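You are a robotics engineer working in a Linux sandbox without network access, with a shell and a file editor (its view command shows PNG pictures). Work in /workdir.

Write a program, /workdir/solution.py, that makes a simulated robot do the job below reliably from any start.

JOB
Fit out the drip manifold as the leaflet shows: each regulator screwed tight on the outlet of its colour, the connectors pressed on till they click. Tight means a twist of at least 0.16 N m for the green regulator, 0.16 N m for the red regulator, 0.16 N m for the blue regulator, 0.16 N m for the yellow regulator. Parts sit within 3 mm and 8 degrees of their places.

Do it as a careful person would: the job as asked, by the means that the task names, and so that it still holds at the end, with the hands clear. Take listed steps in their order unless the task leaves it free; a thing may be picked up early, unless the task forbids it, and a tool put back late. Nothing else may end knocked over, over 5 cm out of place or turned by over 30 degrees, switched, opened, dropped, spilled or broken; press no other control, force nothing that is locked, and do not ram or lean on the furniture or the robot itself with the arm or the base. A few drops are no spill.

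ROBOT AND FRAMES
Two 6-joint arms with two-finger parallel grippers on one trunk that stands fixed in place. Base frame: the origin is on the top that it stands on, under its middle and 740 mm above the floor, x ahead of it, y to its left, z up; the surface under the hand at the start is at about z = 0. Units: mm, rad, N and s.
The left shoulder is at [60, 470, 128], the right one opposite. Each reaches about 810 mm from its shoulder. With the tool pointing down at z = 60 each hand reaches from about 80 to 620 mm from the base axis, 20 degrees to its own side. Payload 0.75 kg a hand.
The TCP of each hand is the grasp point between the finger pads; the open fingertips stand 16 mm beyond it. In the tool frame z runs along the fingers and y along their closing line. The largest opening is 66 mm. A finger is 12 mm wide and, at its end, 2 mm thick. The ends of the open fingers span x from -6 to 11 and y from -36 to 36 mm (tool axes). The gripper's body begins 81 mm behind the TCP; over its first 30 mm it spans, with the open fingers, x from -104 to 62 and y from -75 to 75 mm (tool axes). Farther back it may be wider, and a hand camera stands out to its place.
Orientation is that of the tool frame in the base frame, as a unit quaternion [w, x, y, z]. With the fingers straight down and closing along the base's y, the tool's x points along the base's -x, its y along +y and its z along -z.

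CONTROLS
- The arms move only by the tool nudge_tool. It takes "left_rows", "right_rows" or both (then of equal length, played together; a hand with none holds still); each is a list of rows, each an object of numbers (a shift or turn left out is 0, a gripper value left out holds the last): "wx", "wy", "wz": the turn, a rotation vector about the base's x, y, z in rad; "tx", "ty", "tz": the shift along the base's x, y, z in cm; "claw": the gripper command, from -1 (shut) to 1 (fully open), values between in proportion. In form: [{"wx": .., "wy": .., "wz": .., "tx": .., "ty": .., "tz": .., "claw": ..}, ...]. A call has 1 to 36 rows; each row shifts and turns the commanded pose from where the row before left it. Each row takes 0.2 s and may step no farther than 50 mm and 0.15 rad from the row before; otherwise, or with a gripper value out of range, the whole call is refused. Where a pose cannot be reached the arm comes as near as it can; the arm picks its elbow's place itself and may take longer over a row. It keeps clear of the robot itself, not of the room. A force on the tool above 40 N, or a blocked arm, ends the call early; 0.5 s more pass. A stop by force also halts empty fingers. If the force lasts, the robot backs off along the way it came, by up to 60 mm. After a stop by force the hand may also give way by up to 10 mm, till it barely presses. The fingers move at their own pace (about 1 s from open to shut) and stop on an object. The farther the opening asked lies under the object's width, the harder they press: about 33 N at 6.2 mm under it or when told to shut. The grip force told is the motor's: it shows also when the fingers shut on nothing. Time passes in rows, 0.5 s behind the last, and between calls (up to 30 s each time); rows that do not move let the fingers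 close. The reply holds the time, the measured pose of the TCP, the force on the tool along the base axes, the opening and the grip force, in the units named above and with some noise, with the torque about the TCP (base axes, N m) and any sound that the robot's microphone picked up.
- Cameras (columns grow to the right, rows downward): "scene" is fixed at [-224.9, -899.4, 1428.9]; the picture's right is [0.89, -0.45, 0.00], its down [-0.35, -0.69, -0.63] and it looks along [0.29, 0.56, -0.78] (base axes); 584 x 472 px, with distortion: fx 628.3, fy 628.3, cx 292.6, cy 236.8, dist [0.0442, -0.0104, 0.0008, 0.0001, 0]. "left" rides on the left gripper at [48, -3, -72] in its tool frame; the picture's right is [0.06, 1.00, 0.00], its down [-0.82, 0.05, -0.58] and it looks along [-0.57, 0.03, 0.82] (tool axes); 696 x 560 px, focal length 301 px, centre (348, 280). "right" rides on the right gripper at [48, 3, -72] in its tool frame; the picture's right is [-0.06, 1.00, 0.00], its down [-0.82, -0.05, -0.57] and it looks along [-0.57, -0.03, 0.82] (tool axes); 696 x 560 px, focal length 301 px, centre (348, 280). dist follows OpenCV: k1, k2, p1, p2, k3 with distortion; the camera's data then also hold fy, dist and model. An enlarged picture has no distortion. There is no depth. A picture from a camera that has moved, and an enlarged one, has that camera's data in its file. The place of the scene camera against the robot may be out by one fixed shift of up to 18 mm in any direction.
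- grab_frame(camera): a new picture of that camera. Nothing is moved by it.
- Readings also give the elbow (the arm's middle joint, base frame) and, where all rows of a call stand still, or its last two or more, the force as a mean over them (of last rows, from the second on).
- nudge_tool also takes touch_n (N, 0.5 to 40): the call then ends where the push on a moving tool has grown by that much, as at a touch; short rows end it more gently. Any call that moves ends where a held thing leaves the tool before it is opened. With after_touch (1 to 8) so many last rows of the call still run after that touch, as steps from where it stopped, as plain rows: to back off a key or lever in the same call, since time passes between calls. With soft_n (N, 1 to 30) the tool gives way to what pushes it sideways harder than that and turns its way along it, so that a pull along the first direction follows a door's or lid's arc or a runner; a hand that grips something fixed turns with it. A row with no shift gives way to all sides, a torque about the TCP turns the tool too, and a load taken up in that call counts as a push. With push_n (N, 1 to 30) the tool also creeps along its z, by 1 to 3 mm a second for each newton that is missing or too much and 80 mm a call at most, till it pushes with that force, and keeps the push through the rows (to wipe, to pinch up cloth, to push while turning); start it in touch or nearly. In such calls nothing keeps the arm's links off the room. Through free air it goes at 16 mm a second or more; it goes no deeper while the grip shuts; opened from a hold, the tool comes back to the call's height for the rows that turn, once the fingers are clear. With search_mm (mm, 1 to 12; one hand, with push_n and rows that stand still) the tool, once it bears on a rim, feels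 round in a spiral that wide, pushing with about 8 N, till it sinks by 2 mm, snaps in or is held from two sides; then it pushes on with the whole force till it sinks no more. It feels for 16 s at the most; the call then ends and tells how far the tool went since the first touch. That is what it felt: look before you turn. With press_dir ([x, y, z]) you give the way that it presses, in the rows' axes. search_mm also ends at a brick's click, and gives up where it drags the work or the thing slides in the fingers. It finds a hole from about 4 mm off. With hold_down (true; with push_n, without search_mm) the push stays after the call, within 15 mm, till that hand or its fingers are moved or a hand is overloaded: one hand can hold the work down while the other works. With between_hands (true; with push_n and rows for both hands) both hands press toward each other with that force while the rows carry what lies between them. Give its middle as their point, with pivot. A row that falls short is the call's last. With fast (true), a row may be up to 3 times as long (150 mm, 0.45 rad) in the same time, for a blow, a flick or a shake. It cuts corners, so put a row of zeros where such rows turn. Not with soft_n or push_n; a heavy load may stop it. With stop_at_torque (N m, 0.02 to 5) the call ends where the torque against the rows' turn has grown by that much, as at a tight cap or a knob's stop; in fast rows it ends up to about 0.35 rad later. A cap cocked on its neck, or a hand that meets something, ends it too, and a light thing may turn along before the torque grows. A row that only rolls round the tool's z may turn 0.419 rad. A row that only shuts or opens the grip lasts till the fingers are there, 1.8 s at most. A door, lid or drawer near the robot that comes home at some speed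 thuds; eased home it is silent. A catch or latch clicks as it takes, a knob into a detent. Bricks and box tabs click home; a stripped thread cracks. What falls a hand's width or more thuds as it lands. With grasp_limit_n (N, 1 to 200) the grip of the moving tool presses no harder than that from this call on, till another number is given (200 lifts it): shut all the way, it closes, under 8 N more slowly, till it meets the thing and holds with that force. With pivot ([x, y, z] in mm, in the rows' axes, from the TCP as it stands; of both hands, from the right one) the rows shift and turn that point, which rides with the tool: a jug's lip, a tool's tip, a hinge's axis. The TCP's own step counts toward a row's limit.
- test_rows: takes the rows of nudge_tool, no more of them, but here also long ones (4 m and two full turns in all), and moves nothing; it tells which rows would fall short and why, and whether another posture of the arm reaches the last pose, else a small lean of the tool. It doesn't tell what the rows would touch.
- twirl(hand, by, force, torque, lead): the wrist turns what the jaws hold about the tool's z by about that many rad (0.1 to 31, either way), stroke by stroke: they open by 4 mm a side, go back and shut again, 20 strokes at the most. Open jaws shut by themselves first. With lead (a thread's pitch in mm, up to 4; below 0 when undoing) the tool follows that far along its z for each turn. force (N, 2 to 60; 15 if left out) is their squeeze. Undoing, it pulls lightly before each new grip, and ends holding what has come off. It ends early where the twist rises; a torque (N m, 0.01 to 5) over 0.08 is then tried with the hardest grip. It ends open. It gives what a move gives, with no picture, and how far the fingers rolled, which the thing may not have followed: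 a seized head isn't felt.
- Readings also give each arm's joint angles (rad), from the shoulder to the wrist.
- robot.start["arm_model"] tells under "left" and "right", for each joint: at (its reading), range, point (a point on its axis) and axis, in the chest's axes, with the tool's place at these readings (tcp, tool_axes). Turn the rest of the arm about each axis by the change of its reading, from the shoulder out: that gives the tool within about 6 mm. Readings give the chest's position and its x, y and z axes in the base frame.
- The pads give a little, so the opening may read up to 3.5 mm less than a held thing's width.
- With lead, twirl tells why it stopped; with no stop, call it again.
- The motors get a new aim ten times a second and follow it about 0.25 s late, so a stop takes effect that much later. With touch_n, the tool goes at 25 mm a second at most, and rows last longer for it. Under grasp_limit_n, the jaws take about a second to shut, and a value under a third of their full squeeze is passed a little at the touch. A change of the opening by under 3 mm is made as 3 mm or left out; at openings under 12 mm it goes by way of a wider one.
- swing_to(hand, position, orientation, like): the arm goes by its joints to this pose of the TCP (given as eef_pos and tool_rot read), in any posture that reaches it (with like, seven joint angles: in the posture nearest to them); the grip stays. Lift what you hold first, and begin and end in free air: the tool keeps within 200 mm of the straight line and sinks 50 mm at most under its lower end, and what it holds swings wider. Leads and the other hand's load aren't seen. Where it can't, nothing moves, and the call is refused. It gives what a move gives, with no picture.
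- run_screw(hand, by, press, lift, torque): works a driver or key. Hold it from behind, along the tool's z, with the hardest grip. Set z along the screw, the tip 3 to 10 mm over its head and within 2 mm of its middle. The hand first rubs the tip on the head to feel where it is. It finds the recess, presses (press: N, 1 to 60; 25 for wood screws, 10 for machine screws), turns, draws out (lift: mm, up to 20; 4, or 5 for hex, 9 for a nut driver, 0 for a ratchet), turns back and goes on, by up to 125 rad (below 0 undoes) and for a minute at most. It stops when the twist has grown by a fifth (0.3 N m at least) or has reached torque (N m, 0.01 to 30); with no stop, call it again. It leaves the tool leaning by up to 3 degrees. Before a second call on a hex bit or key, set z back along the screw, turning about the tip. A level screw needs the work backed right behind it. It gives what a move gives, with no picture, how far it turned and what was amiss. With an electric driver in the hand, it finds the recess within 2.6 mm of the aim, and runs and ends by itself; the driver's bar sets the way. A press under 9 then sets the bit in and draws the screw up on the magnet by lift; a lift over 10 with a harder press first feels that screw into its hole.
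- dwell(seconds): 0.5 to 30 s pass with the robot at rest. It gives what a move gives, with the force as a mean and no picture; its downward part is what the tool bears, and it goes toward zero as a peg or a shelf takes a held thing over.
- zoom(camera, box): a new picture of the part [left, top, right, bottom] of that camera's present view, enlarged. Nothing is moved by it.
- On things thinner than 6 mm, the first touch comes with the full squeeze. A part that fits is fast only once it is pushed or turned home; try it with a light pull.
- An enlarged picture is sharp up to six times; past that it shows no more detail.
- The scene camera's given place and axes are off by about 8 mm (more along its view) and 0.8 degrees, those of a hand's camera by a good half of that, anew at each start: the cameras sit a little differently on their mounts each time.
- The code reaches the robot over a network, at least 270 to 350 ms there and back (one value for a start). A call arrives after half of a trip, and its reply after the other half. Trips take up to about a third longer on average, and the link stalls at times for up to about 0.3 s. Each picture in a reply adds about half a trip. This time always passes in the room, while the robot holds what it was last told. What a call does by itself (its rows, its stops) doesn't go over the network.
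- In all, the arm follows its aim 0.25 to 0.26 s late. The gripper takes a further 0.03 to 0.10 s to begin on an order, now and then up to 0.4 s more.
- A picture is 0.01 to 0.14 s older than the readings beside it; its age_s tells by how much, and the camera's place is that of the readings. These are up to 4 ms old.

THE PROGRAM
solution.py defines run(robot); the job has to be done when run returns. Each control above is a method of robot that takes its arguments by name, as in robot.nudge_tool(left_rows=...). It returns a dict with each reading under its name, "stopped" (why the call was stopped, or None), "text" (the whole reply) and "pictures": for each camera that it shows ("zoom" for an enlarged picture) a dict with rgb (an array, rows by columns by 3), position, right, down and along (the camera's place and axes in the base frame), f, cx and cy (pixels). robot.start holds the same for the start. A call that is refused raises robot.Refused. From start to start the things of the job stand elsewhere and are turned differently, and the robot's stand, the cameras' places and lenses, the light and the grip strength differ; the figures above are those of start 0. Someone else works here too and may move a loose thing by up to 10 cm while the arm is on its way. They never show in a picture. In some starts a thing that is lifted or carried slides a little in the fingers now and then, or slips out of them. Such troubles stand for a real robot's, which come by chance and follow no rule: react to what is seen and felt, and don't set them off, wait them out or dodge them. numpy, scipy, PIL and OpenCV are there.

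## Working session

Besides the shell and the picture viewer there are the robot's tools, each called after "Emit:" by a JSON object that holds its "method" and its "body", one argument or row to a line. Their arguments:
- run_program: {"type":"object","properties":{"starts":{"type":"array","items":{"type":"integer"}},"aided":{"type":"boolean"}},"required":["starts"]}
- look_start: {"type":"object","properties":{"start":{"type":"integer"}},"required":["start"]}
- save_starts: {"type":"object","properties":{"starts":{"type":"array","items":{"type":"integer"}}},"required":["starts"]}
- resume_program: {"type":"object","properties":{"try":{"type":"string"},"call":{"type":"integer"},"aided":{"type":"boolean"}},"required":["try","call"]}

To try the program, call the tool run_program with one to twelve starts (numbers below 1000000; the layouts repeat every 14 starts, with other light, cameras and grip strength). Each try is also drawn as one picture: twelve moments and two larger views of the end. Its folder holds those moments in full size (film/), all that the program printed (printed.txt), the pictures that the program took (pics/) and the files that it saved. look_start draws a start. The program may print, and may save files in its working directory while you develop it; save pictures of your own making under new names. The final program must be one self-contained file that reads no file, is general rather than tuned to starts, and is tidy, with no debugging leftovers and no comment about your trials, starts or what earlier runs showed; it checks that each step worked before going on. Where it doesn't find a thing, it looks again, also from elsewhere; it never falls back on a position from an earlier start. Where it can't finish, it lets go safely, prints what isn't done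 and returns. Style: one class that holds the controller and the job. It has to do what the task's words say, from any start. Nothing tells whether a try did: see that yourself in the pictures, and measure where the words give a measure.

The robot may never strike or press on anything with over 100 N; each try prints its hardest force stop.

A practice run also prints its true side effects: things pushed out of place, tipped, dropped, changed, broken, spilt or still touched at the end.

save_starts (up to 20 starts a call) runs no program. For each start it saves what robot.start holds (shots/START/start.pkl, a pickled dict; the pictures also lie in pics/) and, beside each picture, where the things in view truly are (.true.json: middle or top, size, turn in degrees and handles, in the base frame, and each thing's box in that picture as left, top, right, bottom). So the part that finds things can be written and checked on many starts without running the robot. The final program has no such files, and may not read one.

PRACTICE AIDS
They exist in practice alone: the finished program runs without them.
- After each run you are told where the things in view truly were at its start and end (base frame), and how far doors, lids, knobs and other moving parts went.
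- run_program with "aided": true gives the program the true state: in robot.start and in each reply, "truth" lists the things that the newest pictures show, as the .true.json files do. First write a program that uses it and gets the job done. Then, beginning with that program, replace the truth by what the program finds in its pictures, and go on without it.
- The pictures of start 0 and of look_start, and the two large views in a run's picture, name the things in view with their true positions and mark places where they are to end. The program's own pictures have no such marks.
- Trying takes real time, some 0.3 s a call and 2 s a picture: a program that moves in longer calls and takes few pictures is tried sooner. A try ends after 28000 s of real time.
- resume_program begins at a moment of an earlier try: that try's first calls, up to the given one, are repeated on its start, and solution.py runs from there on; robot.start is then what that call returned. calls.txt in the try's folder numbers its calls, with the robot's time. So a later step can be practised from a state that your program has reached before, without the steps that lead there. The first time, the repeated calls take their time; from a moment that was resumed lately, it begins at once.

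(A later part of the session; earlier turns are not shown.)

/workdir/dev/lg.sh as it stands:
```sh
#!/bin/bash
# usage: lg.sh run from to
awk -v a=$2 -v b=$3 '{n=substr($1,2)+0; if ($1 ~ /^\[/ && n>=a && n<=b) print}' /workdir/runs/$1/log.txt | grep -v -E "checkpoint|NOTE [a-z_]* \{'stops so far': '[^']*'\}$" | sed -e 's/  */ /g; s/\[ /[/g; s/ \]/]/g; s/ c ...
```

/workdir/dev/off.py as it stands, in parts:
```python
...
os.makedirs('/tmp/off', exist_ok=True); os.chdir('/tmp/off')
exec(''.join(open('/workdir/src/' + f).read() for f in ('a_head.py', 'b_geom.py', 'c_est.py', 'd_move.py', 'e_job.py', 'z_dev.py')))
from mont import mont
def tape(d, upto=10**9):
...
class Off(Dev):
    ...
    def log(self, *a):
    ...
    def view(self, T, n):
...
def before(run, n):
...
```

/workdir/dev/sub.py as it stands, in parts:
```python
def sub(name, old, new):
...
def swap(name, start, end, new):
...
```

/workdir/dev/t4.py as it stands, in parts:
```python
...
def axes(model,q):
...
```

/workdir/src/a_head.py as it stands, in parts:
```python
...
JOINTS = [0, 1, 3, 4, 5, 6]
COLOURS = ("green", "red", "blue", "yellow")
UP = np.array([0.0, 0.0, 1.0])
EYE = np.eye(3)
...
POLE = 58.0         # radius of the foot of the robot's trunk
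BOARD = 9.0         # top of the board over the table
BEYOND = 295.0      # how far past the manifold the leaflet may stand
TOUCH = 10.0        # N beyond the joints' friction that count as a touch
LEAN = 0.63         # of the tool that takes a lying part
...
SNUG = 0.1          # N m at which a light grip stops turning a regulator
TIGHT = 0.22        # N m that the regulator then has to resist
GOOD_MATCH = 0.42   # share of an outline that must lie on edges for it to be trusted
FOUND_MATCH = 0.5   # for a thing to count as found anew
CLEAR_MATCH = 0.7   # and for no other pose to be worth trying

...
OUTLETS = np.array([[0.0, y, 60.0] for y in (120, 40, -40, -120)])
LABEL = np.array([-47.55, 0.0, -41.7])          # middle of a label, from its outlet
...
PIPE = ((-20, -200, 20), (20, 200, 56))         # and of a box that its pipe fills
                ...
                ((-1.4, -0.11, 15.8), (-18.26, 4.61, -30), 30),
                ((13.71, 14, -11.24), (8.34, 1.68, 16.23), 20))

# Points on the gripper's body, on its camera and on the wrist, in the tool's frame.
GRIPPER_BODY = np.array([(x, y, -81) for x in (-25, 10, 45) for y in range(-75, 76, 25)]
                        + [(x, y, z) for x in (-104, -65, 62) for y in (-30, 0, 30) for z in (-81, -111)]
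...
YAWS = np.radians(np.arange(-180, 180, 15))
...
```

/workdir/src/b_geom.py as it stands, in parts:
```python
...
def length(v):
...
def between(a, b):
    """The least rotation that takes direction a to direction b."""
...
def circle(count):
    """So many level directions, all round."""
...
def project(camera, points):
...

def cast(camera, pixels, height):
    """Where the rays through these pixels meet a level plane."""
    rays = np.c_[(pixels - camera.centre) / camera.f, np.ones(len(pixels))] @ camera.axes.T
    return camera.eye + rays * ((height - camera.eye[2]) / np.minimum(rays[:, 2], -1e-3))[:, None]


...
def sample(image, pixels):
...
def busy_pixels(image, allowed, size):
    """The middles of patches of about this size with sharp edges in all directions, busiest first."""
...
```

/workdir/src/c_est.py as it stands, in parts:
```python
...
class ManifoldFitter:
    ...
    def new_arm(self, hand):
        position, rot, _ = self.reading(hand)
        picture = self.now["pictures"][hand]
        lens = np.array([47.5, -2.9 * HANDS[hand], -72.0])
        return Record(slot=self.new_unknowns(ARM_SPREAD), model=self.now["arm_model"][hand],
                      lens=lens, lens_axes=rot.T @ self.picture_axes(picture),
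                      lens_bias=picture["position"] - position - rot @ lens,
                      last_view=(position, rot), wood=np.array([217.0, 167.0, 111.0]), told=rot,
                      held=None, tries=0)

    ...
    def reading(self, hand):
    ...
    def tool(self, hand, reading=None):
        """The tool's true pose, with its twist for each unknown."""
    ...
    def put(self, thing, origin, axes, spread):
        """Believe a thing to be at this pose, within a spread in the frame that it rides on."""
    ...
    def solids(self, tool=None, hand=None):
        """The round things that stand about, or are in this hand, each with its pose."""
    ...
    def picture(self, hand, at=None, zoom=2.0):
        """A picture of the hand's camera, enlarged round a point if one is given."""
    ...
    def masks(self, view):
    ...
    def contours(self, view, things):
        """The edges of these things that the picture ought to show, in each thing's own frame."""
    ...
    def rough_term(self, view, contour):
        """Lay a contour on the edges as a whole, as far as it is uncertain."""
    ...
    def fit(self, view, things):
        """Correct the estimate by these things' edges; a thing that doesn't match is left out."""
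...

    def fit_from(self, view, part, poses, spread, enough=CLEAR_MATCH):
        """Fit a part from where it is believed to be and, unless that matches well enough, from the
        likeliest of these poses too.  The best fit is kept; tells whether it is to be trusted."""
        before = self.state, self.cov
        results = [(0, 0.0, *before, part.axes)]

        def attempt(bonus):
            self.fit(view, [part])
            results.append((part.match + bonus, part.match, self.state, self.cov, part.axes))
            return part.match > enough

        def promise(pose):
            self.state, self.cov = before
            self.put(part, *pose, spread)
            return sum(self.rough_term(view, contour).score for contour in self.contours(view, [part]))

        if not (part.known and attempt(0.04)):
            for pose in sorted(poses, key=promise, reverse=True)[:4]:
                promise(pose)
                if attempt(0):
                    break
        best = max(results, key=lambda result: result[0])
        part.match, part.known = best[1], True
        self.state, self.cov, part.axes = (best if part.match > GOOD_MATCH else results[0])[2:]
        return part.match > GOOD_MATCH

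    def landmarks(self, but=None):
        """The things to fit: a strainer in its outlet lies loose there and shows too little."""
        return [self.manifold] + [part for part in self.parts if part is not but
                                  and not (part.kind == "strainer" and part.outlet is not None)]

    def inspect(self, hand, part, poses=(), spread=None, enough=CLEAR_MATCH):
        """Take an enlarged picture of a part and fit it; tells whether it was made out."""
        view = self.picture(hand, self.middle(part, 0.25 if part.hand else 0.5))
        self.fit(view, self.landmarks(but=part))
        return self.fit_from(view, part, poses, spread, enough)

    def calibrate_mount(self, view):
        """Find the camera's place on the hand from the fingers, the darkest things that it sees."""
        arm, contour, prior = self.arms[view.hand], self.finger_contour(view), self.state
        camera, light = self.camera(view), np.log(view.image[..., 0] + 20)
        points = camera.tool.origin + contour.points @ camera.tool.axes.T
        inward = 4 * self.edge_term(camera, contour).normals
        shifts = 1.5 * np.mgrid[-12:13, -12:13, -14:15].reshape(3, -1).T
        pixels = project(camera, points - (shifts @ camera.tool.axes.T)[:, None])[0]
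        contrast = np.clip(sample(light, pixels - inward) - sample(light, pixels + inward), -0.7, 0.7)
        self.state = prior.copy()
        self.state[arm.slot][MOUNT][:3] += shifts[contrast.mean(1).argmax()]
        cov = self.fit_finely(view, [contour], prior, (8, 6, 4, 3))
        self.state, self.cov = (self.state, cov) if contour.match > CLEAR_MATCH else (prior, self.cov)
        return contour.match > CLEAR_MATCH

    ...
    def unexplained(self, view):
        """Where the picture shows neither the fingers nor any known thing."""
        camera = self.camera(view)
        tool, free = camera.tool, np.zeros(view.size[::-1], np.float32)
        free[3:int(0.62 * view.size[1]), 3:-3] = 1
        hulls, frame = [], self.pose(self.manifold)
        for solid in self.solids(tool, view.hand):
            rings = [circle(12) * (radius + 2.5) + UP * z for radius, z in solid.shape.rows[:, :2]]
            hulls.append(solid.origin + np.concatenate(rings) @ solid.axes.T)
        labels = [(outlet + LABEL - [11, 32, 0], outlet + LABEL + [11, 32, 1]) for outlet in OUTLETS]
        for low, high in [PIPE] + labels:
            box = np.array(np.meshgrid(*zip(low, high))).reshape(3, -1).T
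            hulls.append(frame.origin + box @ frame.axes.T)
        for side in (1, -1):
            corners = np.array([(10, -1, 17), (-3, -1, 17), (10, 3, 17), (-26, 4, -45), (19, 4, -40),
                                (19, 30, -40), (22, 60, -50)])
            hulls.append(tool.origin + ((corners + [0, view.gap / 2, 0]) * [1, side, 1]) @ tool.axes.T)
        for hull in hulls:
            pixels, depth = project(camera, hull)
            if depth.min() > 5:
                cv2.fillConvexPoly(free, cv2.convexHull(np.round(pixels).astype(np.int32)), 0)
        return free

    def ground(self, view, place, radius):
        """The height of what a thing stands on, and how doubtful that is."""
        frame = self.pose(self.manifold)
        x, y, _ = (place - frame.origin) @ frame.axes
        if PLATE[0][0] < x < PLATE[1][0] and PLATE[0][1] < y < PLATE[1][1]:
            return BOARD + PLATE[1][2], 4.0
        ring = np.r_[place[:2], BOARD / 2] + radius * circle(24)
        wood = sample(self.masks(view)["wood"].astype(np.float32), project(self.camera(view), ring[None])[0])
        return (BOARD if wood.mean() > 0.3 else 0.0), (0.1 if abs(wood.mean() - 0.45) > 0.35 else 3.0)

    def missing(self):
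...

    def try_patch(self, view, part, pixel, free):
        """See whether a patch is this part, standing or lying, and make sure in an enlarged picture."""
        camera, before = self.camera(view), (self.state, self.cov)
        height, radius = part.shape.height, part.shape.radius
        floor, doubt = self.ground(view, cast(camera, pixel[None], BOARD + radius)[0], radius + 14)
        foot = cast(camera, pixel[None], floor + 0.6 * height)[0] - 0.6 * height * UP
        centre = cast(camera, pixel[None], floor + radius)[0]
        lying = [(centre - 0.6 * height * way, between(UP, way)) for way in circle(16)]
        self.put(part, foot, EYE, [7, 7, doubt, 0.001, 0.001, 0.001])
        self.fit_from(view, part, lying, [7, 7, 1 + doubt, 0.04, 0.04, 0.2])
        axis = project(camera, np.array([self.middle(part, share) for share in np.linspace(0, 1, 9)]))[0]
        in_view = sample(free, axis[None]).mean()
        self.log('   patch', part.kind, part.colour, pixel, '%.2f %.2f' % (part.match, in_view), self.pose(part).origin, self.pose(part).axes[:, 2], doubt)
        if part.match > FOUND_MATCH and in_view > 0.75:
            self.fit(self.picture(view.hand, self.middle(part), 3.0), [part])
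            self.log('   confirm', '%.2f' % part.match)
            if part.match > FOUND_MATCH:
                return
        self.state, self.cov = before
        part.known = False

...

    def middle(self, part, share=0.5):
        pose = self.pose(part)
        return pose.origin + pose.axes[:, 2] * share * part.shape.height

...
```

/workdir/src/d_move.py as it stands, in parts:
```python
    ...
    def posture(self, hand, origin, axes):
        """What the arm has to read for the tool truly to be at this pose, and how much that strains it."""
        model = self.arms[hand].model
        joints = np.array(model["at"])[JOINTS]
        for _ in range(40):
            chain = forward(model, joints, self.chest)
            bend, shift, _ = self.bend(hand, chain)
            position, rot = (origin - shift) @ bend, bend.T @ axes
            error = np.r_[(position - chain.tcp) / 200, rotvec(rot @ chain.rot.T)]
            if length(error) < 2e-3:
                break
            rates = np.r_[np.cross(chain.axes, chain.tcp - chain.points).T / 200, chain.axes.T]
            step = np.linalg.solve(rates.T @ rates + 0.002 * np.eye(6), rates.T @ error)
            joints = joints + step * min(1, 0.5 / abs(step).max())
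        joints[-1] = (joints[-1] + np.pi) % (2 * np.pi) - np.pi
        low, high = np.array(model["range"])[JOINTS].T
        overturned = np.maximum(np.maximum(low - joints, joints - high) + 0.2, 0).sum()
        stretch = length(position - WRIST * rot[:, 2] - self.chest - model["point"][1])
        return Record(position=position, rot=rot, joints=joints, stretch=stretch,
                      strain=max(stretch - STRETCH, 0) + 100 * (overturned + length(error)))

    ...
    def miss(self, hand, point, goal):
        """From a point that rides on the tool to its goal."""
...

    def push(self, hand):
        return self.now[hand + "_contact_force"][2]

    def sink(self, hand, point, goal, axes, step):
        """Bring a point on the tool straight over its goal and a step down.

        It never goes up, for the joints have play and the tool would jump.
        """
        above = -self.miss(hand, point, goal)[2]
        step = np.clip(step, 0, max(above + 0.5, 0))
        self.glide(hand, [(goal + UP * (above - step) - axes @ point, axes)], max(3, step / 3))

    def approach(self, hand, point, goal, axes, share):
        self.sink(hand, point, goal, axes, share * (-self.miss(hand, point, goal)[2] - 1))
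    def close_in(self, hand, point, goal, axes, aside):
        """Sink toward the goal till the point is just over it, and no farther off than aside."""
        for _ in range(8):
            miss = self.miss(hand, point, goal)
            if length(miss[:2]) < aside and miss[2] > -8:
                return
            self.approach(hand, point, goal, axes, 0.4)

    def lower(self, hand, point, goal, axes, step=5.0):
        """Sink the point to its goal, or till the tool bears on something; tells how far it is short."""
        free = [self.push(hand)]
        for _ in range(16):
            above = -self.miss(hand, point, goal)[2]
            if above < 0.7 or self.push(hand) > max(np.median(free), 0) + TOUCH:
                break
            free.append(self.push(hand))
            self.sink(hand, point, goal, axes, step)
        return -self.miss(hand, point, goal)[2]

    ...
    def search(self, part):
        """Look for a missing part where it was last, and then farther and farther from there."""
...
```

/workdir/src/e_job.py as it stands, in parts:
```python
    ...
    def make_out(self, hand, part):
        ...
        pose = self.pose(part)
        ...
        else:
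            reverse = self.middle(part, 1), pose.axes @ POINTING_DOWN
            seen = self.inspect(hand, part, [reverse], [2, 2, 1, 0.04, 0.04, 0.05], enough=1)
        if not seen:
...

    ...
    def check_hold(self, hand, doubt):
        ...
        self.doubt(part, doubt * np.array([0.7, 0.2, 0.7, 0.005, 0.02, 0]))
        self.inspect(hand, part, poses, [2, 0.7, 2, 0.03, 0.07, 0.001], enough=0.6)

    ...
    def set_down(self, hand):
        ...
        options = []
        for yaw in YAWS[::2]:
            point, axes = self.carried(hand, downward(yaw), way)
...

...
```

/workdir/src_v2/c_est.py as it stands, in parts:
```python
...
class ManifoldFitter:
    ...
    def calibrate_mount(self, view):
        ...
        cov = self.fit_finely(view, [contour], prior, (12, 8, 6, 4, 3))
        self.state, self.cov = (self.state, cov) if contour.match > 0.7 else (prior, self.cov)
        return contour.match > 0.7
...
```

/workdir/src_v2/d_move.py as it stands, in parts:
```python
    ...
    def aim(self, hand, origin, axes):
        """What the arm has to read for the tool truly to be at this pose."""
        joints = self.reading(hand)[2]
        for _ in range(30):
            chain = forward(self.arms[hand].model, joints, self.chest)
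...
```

```bash
cd /workdir; dev/lg.sh 012_start11 112 142 150 | grep -v "fit "; dev/lg.sh 012_start11 232 267 150 | grep -v -E "fit |try"; python3 dev/mm.py runs/012_start11 4 480 p119 119 p123 123 p135 142 p239 p254 >/dev/null
```

```text
[112 157] glide l [-0.72 1.01 0.] -> [-1.22 0.63 -0.1] [0.23 0.02 0.09] F [-1.4, 0.9, -0.5] 
[113 158] glide l [-1.22 0.63 0.01] -> [-1.22 0.63 0.01] [0.23 0.02 0.09] F [0.5, -0.7, -0.7] 
[114 159] glide l [-1.22 0.63 0.01] -> [-0.72 0.52 0.11] [0.12 -0.04 -0.58] F [0.5, -0.4, -0.1] 
[115 162] grip l 0 -> 15.1 9.2
[115 162] picked left [2.99 -0. 39.99] [-0.35 0.1]
[115 162] SET DOWN left slant 0.01
[116 165] glide l [0. 0. 115.26] -> [1.33 -1.56 6.88] [-0.76 -0.9 0.11] F [0.3, -0.1, -2.6] 
[117 168] glide l [-156.3 -271.47 -3.12] -> [-3.71 -0.24 -1.99] [0.63 -0.69 -0.5] F [-1.3, 5.3, -2.0] 
[118 170] glide l [-3.71 -0.24 -84.28] -> [0.51 2.38 -6.73] [0.85 -0.22 0.46] F [-0.5, -1.1, 2.9] 
[119 170] try strainer white 0.60 [127.31 -2.97 38.56]
[119 170] try strainer white 0.50 [128.11 -3.17 35.6]
[119 170] try strainer white 0.66 [139.43 -2.83 39.92]
[119 170] hold [-10.34 0.08 38.53] [25.09 0.17] gap 15.1 0.66
[119 170] MISHAP the strainer has tipped in the fingers
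[121 176] glide l [0. 0. 132.95] -> [-0.02 1.82 11.56] [-1.48 -0.12 0.03] F [0.5, 1.6, -1.9] 
[121 176] SET DOWN left slant 0.45
[122 179] glide l [1.81 10.12 -44.35] -> [0.63 0.63 -1.37] [-1.47 1.38 -0.34] F [1.9, -5.8, 0.0] 
[123 181] glide l [0.63 0.63 -84.29] -> [-0.27 -1.13 -13.59] [1.29 0.58 -0.49] F [-0.5, -1.0, 2.9] 
[124 181] try strainer white 0.67 [127.77 -0.14 44.85]
[124 181] hold [-10.7 -0.19 39.51] [25.29 -0.04] gap 15.1 0.67
[125 183] glide l [-0.46 -0.61 -21.83] -> [0.28 -1.07 2.02] [0.14 -0.31 -0.11] F [0.2, -0.6, 1.3] 
[126 183] try strainer white 0.69 [126.33 0.87 20.58]
[126 183] hold [-10.79 -0.21 39.89] [25.27 -0.03] gap 15.1 0.69
[127 185] glide l [0.31 -1. -7.79] -> [-0.7 -0.49 0.82] [-0.12 -0.08 -0.24] F [-0.6, 0.7, 1.7] 
[128 186] glide l [-0.7 -0.49 -4.37] -> [-0.69 0.01 -0.47] [0.09 0.22 0.2] F [0.1, 0.0, 2.0] 
[129 187] glide l [-0.69 0.01 -2.81] -> [-0.19 0.01 -0.32] [0.03 0.05 0.14] F [0.3, -0.5, 3.1] 
[130 189] glide l [-0.19 0.01 -4.] -> [0.12 0.52 -0.6] [0.04 0.03 0.08] F [0.0, -0.5, 2.2] 
[131 190] glide l [0.12 0.52 -3.62] -> [0.93 0.03 0.37] [0.16 -0.17 0.11] F [1.3, -1.6, 1.9] 
[132 192] grip l 40 -> 40.1 0.1
[133 193] glide l [0. 0. 35.7] -> [1.75 -5.08 16.85] [-1.84 -0.66 -0.14] F [0.2, 0.4, -2.8] 
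[134 194] glide l [1.75 -5.08 9.85] -> [0.06 -1.67 1.5] [-0.29 -0.01 -0.05] F [0.7, -0.4, -3.0] 
[135 194] try strainer white 0.24 [125.77 -0.13 0.]
[135 194] MISHAP the strainer isn't where it was
[137 199] grip l 50 -> 50.2 0.1
[138 202] glide l [0. 0. 142.31] -> [-1.77 5.5 1.12] [0.04 -0. 0.22] F [0.2, -0.7, -3.2] 
[138 202] SEARCH strainer white [125.77 -0.13 0.]
[139 204] glide l [98.13 378.01 11.12] -> [0.66 2.26 -19.31] [1.3 -2.08 0.44] F [2.6, -1.0, 0.7] 
[140 207] glide r [-92.55 270.53 6.76] -> [-0.21 5.47 0.15] [0.38 0.36 -0.05] F [-0.5, -3.2, -1.5] 
[141 207] try strainer white 0.34 [120.28 -12.68 -0.]
[141 207] try strainer white 0.66 [138.57 11.56 7.43]
[141 207] try strainer white 0.70 [118.99 -13.46 7.93]
[141 207] patch strainer white [476. 102.] 0.70 1.00 [118.99 -13.46 7.93] [0.6 0.79 -0.12] 0.1
[142 207] try strainer white 0.50 [118.99 -13.79 8.86]
[142 207] confirm 0.50
[142 207] searched True [118.99 -13.79 8.86] [0.59 0.79 -0.14]
[142 207] SEARCH regulator blue [0. 0. 0.]
[232 350] glide r [0.13 -0.66 -4.66] -> [0.16 -0.31 -0.67] [-0.16 -0.15 -0.28] F [-0.1, 1.1, 1.3] 
[233 351] glide r [0.16 -0.31 -3.09] -> [-0.05 0.56 0.1] [-0.32 0.29 0.07] F [0.2, 0.6, 2.0] 
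[234 353] glide r [-0.05 0.56 -5.05] -> [0.36 1.67 1.12] [0.47 0.03 0.14] F [-0.1, -2.5, 1.8] 
[235 355] grip r 0 -> 15.1 9.4
[235 355] picked right [22.65 0. 23.23] [-46.95 -0.08]
[235 355] SET DOWN right slant 0.96
[236 359] glide r [0. 0. 142.83] -> [0.75 -1.57 7.8] [0.96 -0.04 0.34] F [-0.3, -0.3, -1.7] 
[237 362] glide r [2.46 189.45 -2.2] -> [-1.41 -0.61 -7.13] [-0.95 0.57 -0.23] F [1.0, -0.1, 0.2] 
[238 364] glide r [-1.41 -0.61 -89.91] -> [-5.3 5.94 6.22] [2.11 0.6 1.61] F [-0.6, 0.0, 1.4] 
[239 364] hold [22.03 -0.07 24.1] [-46.58 -0.09] gap 15.1 0.59
[240 368] glide r [-4.47 4.13 -12.38] -> [-4.98 5.23 6.45] [2.23 0.57 1.27] F [0.2, 0.5, 2.6] 
[241 368] hold [21.89 -0.07 24.22] [-46.08 -0.11] gap 15.1 0.61
[242 370] glide r [-5.18 5.56 -2.49] -> [-2.91 6.01 5.31] [2.13 0.64 0.68] F [-0.8, -3.4, 4.6] 
[243 371] glide r [-2.91 6.01 -0.21] -> [-3.55 2.3 0.25] [1.6 0.59 0.75] F [-1.1, -4.3, 12.0] 
[244 373] glide r [-3.55 2.3 -0.16] -> [-4.08 1.69 2.96] [1.51 0.59 0.83] F [-1.2, -2.4, 10.7] 
[245 374] glide r [-4.08 1.69 -0.16] -> [-4.27 1.26 2.66] [1.51 0.56 0.79] F [0.8, 0.9, 12.1] 
[246 376] glide r [-4.27 1.26 -0.16] -> [-4.16 2.37 3.23] [1.88 0.75 0.69] F [-0.4, 2.1, 11.5] 
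[247 377] glide r [-4.16 2.37 -0.19] -> [-4.07 3.91 5.36] [2.25 0.72 1.02] F [0.1, 2.8, 14.4] 
[248 379] glide r [-4.07 3.91 -0.22] -> [-4.18 4.2 0.03] [1.24 0.38 1.03] F [-0.1, -5.6, 23.3] 
[249 380] NOTE {} stopped in row 3 (right hand): the force on the tool passed its limit at 42 N (the reading
[249 380] glide r [-4.18 4.2 -0.13] -> [-3.78 3.98 -0.35] [1.09 0.38 1.03] F [-0.9, -1.7, 0.5] stopped in row 3 (right hand): the force on the tool pa
[249 380] MISHAP stopped in row 3 (right hand): the force on the tool passed its limit at 42 N (the readings are from after the stop)
[251 386] glide r [0. 0. 194.17] -> [0.38 -0.18 11.06] [0.88 -0.22 -0.19] F [0.0, 0.0, -4.0] 
[251 386] SET DOWN right slant 0.93
[252 388] glide r [-3.54 3.7 -52.1] -> [-1.54 -1.68 -14.2] [-1.37 0.96 -0.46] F [1.0, 0.7, 1.1] 
[253 390] glide r [-1.54 -1.68 -97.05] -> [-5.84 5.93 4.92] [1.86 0.37 1.96] F [0.1, 0.4, 1.4] 
[254 390] hold [13.38 0. 11.83] [-52.08 -0.2] gap 15.1 0.57
[254 390] MISHAP the strainer has tipped in the fingers
[256 397] glide r [0. 0. 151.89] -> [1.85 -0.38 12.96] [1.66 -0.59 -0.16] F [-0.1, 0.5, -2.9] 
[256 397] SET DOWN right slant 1.14
[257 399] glide r [-3.3 6.75 -64.98] -> [-4.75 1.6 -7.84] [0.92 1.61 0.77] F [-0.6, 1.6, 1.5] 
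[258 401] glide r [-4.75 1.6 -90.81] -> [-4.5 3.57 6.24] [1.8 -0.07 1.15] F [0.2, 0.8, 2.5] 
[259 401] hold [13.79 -0.01 11.43] [-51.98 -0.22] gap 15.1 0.55
[260 404] glide r [-4.84 4.28 -12.3] -> [-0.45 5.56 8.5] [2.34 -0.22 0.47] F [-0.1, 0.3, 1.6] 
[261 404] hold [13.48 0.02 11.62] [-51.88 -0.27] gap 15.1 0.52
[262 407] glide r [-0.59 5.18 -1.74] -> [-0.75 4.14 5.25] [2.11 0.38 0.24] F [-1.0, -4.5, 6.6] 
[263 409] glide r [-0.75 4.14 -0.16] -> [-1.55 3.08 -0.46] [1.68 0.27 0.56] F [-3.9, -18.1, 30.0] 
[264 410] grip r 40 -> 40.1 0.0
[265 412] glide r [0. 0. 57.52] -> [0.61 5.1 27.78] [4.16 0.22 0.34] F [0.1, 1.3, -3.2] 
[266 413] glide r [0.61 5.1 20.78] -> [-1.47 4.81 7.38] [2.7 0.14 0.61] F [0.5, 0.9, -2.8] 
[267 413] PICK strainer white [127.55 -0.68 -0.48] [-0. 0. 1.] for 3
[267 413] best grip right x [-1. -0. -0.] room 19.8 cost -1.0
```

View /workdir/pics/a.png

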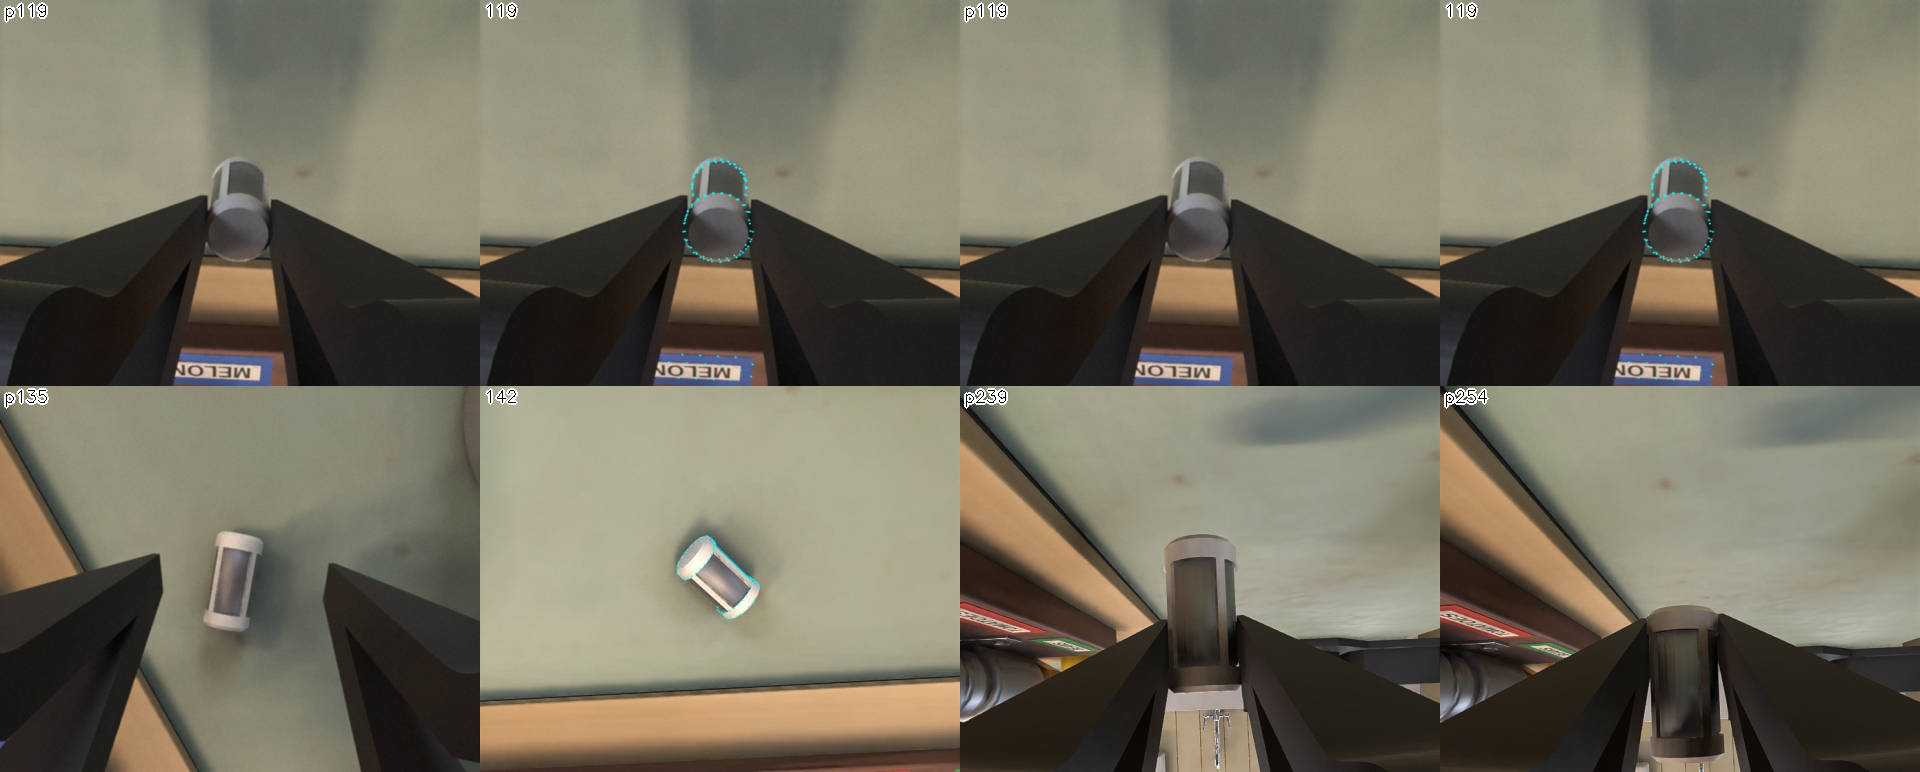

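```bash
cd /workdir; cat > /tmp/t.py <<'EOF'
exec(open('/workdir/dev/off.py').read())
T=tape('012_start11')
for n in (225,234,236,237,238,240,245,257,258,262,266,268): 
    r=T[n][2]
    if 'left_eef_pos' in r: print(n,np.array(r['right_joint angles'])[JOINTS],r['right_eef_pos'])
f=before('012_start11',236); f.now=T[238][2]; t=f.tool('right'); P=f.posture('right',t.origin,t.axes); print(P.joints,P.position,P.strain, t.axes)
import re,glob
for d in sorted(glob.glob('/workdir/runs/01[12]*')):
    F=[]
    L=open(d+'/log.txt').read().split('\n')
    for i,l in enumerate(L):
        m=re.search(r'glide . \[\s*(\S+)\s+(\S+)\s+(\S+)\s*\].*F \[(\S+), (\S+), (\S+)\]',l)
        if m and -15<float(m[3])<0.2 and not any('lowered' in x or 'grip' in x or 'MISHAP' in x for x in L[i+1:i+4]): F.append(float(m[6]))
    print(d[-12:],len(F),np.percentile(F,[1,10,50,90,97,99]))
EOF
python3 /tmp/t.py
```

```text
234 [ 1.35  0.42  1.9  -0.1   1.48 -0.1 ] [141.5, -205.1, 17.5]
236 [ 1.35  0.21  1.71 -0.11  1.89 -0.16] [141.2, -202.6, 151.0]
237 [ 1.27 -0.01  2.15  1.45  0.27 -1.53] [148.1, -8.9, 154.3]
238 [ 1.27  0.2   2.26  2.44  0.32 -2.53] [156.1, -13.6, 61.0]
240 [ 1.28  0.25  2.26  2.51  0.34 -2.62] [157.1, -14.7, 42.2]
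245 [ 1.28  0.3   2.25  2.56  0.38 -2.68] [156.7, -10.4, 28.1]
257 [ 1.26  0.03  2.27  2.42  0.38 -2.52] [156.7, -10.1, 143.4]
258 [ 1.26  0.31  2.33  2.74  0.65 -2.85] [159.6, -12.4, 46.9]
262 [ 1.26  0.39  2.33  2.77  0.71 -2.91] [155.9, -12.6, 19.2]
266 [ 1.26  0.23  2.33  2.66  0.52 -2.77] [156.9, -15.8, 62.5]
268 [ 1.26  0.01  2.25  2.13  0.26 -2.2 ] [160.1, -17.4, 137.1]
[ 1.27  0.2   2.26 -0.71 -0.27  0.61] [161.2  -19.34  53.76] 0.06797856623104084 [[-0.01 -1.    0.03]
 [-0.6   0.03  0.8 ]
 [-0.8  -0.01 -0.6 ]]
s/011_start1 196 [-2.6  -0.1   1.4   2.3   2.9   4.31]
/011_start10 200 [-2.51 -0.81  1.5   2.31  2.6   3.31]
s/011_start3 350 [-2.65 -0.81  1.5  10.93 19.55 25.6 ]
s/011_start5 221 [-3.22 -1.6   1.8  19.   27.4  30.88]
s/011_start6 218 [-3.25 -1.6   1.5   2.53  4.9  12.43]
s/011_start9 223 [-3.06 -1.98  1.5   2.8  18.78 25.88]
/012_start11 114 [-2.89 -0.95  1.3   2.57 11.19 12.09]
/012_start12 106 [-2.79 -1.5   1.35  2.2   3.36  7.08]
/012_start13 41 [-3.18 -1.1   1.8   3.    4.02  4.68]
```

```bash
cd /workdir; cat > /tmp/e4.py <<'EOF'
from sub import *
swap('c_est.py','    def fit_from(self','    def landmarks(self','''    def fit_from(self, view, part, poses, spread, favour):
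        """Fit a part from where it is believed to be, and from the likeliest of these other poses,
        which have to match better by the favour.  The best is kept; tells whether it is to be trusted."""
        before = self.state, self.cov
        results = [(GOOD_MATCH, 0.0, *before, part.axes)]

        def attempt(bonus):
            self.fit(view, [part])
            results.append((part.match + bonus, part.match, self.state, self.cov, part.axes))
            return part.match + bonus > CLEAR_MATCH

        def promise(pose):
            self.state, self.cov = before
            self.put(part, *pose, spread)
            return sum(self.rough_term(view, contour).score for contour in self.contours(view, [part]))

        if not (part.known and attempt(favour)):
            for pose in sorted(poses, key=promise, reverse=True)[:4]:
                promise(pose)
                if attempt(0):
                    break
        best = max(results, key=lambda result: result[0])
        part.match, part.known = best[1], True
        self.state, self.cov, part.axes = (best if part.match > GOOD_MATCH else results[0])[2:]
        return part.match > GOOD_MATCH

''')
sub('c_est.py','poses=(), spread=None, enough=CLEAR_MATCH):','poses=(), spread=None, favour=0.2):')
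sub('c_est.py','poses, spread, enough)\n','poses, spread, favour)\n')
sub('c_est.py','''(prior, self.cov)
        return contour.match > CLEAR_MATCH''','''(prior, self.cov)
        return contour.match > 0.7''')
sub('c_est.py','if contour.match > CLEAR_MATCH else','if contour.match > 0.7 else')
sub('a_head.py','CLEAR_MATCH = 0.7 ','CLEAR_MATCH = 0.8 ')
sub('e_job.py','0.05], enough=1)','0.05], favour=0)')
sub('e_job.py',', enough=0.6)',')')
swap('c_est.py','    def try_patch(self','    def middle(self','''    def silhouette(self, camera, solid, rows, margin=0.0):
        """The pixels round a body of these (radius, height) rows at a solid's pose."""
        rings = [circle(12) * (radius + margin) + UP * z for radius, z in rows[:, :2]]
        return hull_pixels(camera, solid.origin + np.concatenate(rings) @ solid.axes.T)

    def colour_of(self, view, regulator):
        """The colour that a regulator shows most of, its nipple with the red ring aside."""
        camera, pose, rows = self.camera(view), self.pose(regulator), regulator.shape.rows
        body = np.zeros(view.size[::-1], np.uint8)
        cv2.fillConvexPoly(body, self.silhouette(camera, pose, rows[rows[:, 0] > 10]), 1)
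        cv2.fillConvexPoly(body, self.silhouette(camera, pose, rows[rows[:, 1] > 55], 2), 0)
        return max(COLOURS, key=lambda colour: self.masks(view)[colour][body > 0].sum())

    def try_patch(self, view, part, pixel, free):
        """See whether a patch is this part, standing or lying, and make sure in an enlarged picture."""
        camera, before = self.camera(view), (self.state, self.cov)
        height, radius = part.shape.height, part.shape.radius
        floor, doubt = self.ground(view, cast(camera, pixel[None], BOARD + radius)[0], radius + 14)
        foot = cast(camera, pixel[None], floor + 0.6 * height)[0] - 0.6 * height * UP
        centre = cast(camera, pixel[None], floor + radius)[0]
        lying = [(centre - 0.6 * height * way, between(UP, way)) for way in circle(16)]

        def fits(picture):
            self.state, self.cov = before
            self.put(part, foot, EYE, [7, 7, doubt, 0.001, 0.001, 0.001])
            self.fit_from(picture, part, lying, [7, 7, 1 + doubt, 0.015, 0.015, 0.2], 0.2)
            axis = project(camera, np.linspace(self.middle(part, 0), self.middle(part, 1), 9))[0]
            self.log('   patch', part.kind, part.colour, pixel, '%.2f %.2f' % (part.match, sample(free, axis[None]).mean()), self.pose(part).origin, self.pose(part).axes[:, 2], doubt)
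            return (part.match > FOUND_MATCH and sample(free, axis[None]).mean() > 0.75
                    and (part.kind != "regulator" or self.colour_of(view, part) == part.colour))

        if not (fits(view) and fits(self.picture(view.hand, self.middle(part), 3.0))):
            self.state, self.cov = before
            part.known = False

    def find_parts(self, view):
        """Try the picture's unexplained patches for the missing parts whose colours they show."""
        camera, free = self.camera(view), self.unexplained(view)
        per_mm = camera.f / camera.eye[2]
        for pixel in busy_pixels(view.image, free, 27 * per_mm)[:20]:
            x, y, _ = cast(camera, pixel[None], BOARD)[0] - self.chest
            if not (20 < x < 540 and abs(y) < 520 and np.hypot(x, y) > POLE):
                continue
            window = pixel + per_mm * np.mgrid[-20:21, -20:21].T
            shown = {colour: sample(mask * free, window).sum() for colour, mask in self.masks(view).items()}
            sorts = {(part.kind, part.colour): part for part in self.missing()}
            for part in sorted(sorts.values(), key=lambda part: -shown[part.colour]):
                if shown[part.colour] > 25 and sample(free, pixel[None, None]):
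                    self.try_patch(view, part, pixel, free)
                    if part.known:
                        free = self.unexplained(view)

''')
swap('c_est.py','        hulls, frame = [], self.pose(self.manifold)','    def ground(self','''        hulls = [self.silhouette(camera, solid, solid.shape.rows, 2.5) for solid in self.solids(tool, view.hand)]
        frame = self.pose(self.manifold)
        labels = [(outlet + LABEL - [11, 32, 0], outlet + LABEL + [11, 32, 1]) for outlet in OUTLETS]
        for low, high in [PIPE] + labels:
            box = np.array(np.meshgrid(*zip(low, high))).reshape(3, -1).T
            hulls.append(hull_pixels(camera, frame.origin + box @ frame.axes.T))
        for side in (1, -1):
            corners = (FINGER_CORNERS + [0, view.gap / 2, 0]) * [1, side, 1]
            hulls.append(hull_pixels(camera, tool.origin + corners @ tool.axes.T))
        for hull in hulls:
            cv2.fillConvexPoly(free, hull, 0)
        return free

''')
sub('a_head.py','''((13.71, 14, -11.24), (8.34, 1.68, 16.23), 20))
''','''((13.71, 14, -11.24), (8.34, 1.68, 16.23), 20))
FINGER_CORNERS = np.array([(10, -1, 17), (-3, -1, 17), (10, 3, 17), (-26, 4, -45), (19, 4, -40),
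                           (19, 30, -40), (22, 60, -50)])
''')
sub('b_geom.py','''def cast(camera''','''def hull_pixels(camera, points):
    """The corners of the convex hull of these points in the picture, if all lie before the camera."""
    pixels, depth = project(camera, points)
    return cv2.convexHull(np.round(pixels * (depth.min() > 5)).astype(np.int32))


def cast(camera''')
# motion
sub('d_move.py','''        joints = np.array(model["at"])[JOINTS]
        for _ in range(40):''','''        joints = self.reading(hand)[2]
        for _ in range(30):''')
sub('d_move.py','''        overturned = np.maximum(np.maximum(low - joints, joints - high) + 0.2, 0).sum()
''','''        low[3:5], high[3] = (-1.7, 0.4), 1.7      # a straight wrist would swing the forearm round
        overturned = np.maximum(np.maximum(low - joints, joints - high) + 0.2, 0).sum()
''')
swap('d_move.py','    def push(self','    def sink(self','''    def bears(self, hand):
        """Whether the tool bore on something as it last sank."""
        pushes = self.arms[hand].pushes
        return self.now[hand + "_contact_force"][2] > np.median(pushes[-40:]) + TOUCH

''')
sub('d_move.py','''axes @ point, axes)], max(3, step / 3))
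''','''axes @ point, axes)], max(3, step / 3))
        self.arms[hand].pushes.append(self.now[hand + "_contact_force"][2])
''')
sub('d_move.py','if length(miss[:2]) < aside and miss[2] > -8:','if length(miss[:2]) < aside and miss[2] > -8 or self.bears(hand):')
swap('d_move.py','        free = [self.push(hand)]','            self.sink(hand, point, goal, axes, step)','''        for _ in range(16):
            if self.miss(hand, point, goal)[2] > -0.7 or self.bears(hand):
                break
''')
sub('c_est.py','held=None, tries=0)','held=None, tries=0, pushes=[0.0])')
sub('a_head.py','TOUCH = 10.0 ','TOUCH = 8.0  ')
sub('a_head.py','TIGHT = 0.22','TIGHT = 0.25')
sub('e_job.py','for yaw in YAWS[::2]:','for yaw in YAWS:')
EOF
PYTHONPATH=dev python3 /tmp/e4.py; cat dev/t9.py
```

```text
exec(open('/workdir/dev/off.py').read())
cases=[tuple(map(int,a.split(':'))) for a in sys.argv[1:]]
ims=[];T={}
for s,n in cases:
    run='011_start%d'%s
    if s not in T: T={s:tape(run)}
    n=max(k for k in T[s] if k<=n and T[s][k][0]=='grab_frame')
    f=before(run,n)
    for a in f.arms.values(): a.held=None
    for p in f.parts:
        if p.outlet is None: p.known=False; p.hand=None
    v=f.view(T[s],n); f.picture=lambda *a,**k:v
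    f.log=lambda *a: print(s,n,*a) if 'patch' in a[0] else None
    t=time.time(); f.take_stock(v); print(s,n,'time %.1f'%(time.time()-t))
    im=f.draw(v,f.contours(v,[p for p in f.parts if p.outlet is None]))
    ims.append(im)
mont(ims,4,'/workdir/pics/a.png',480,cases)
```

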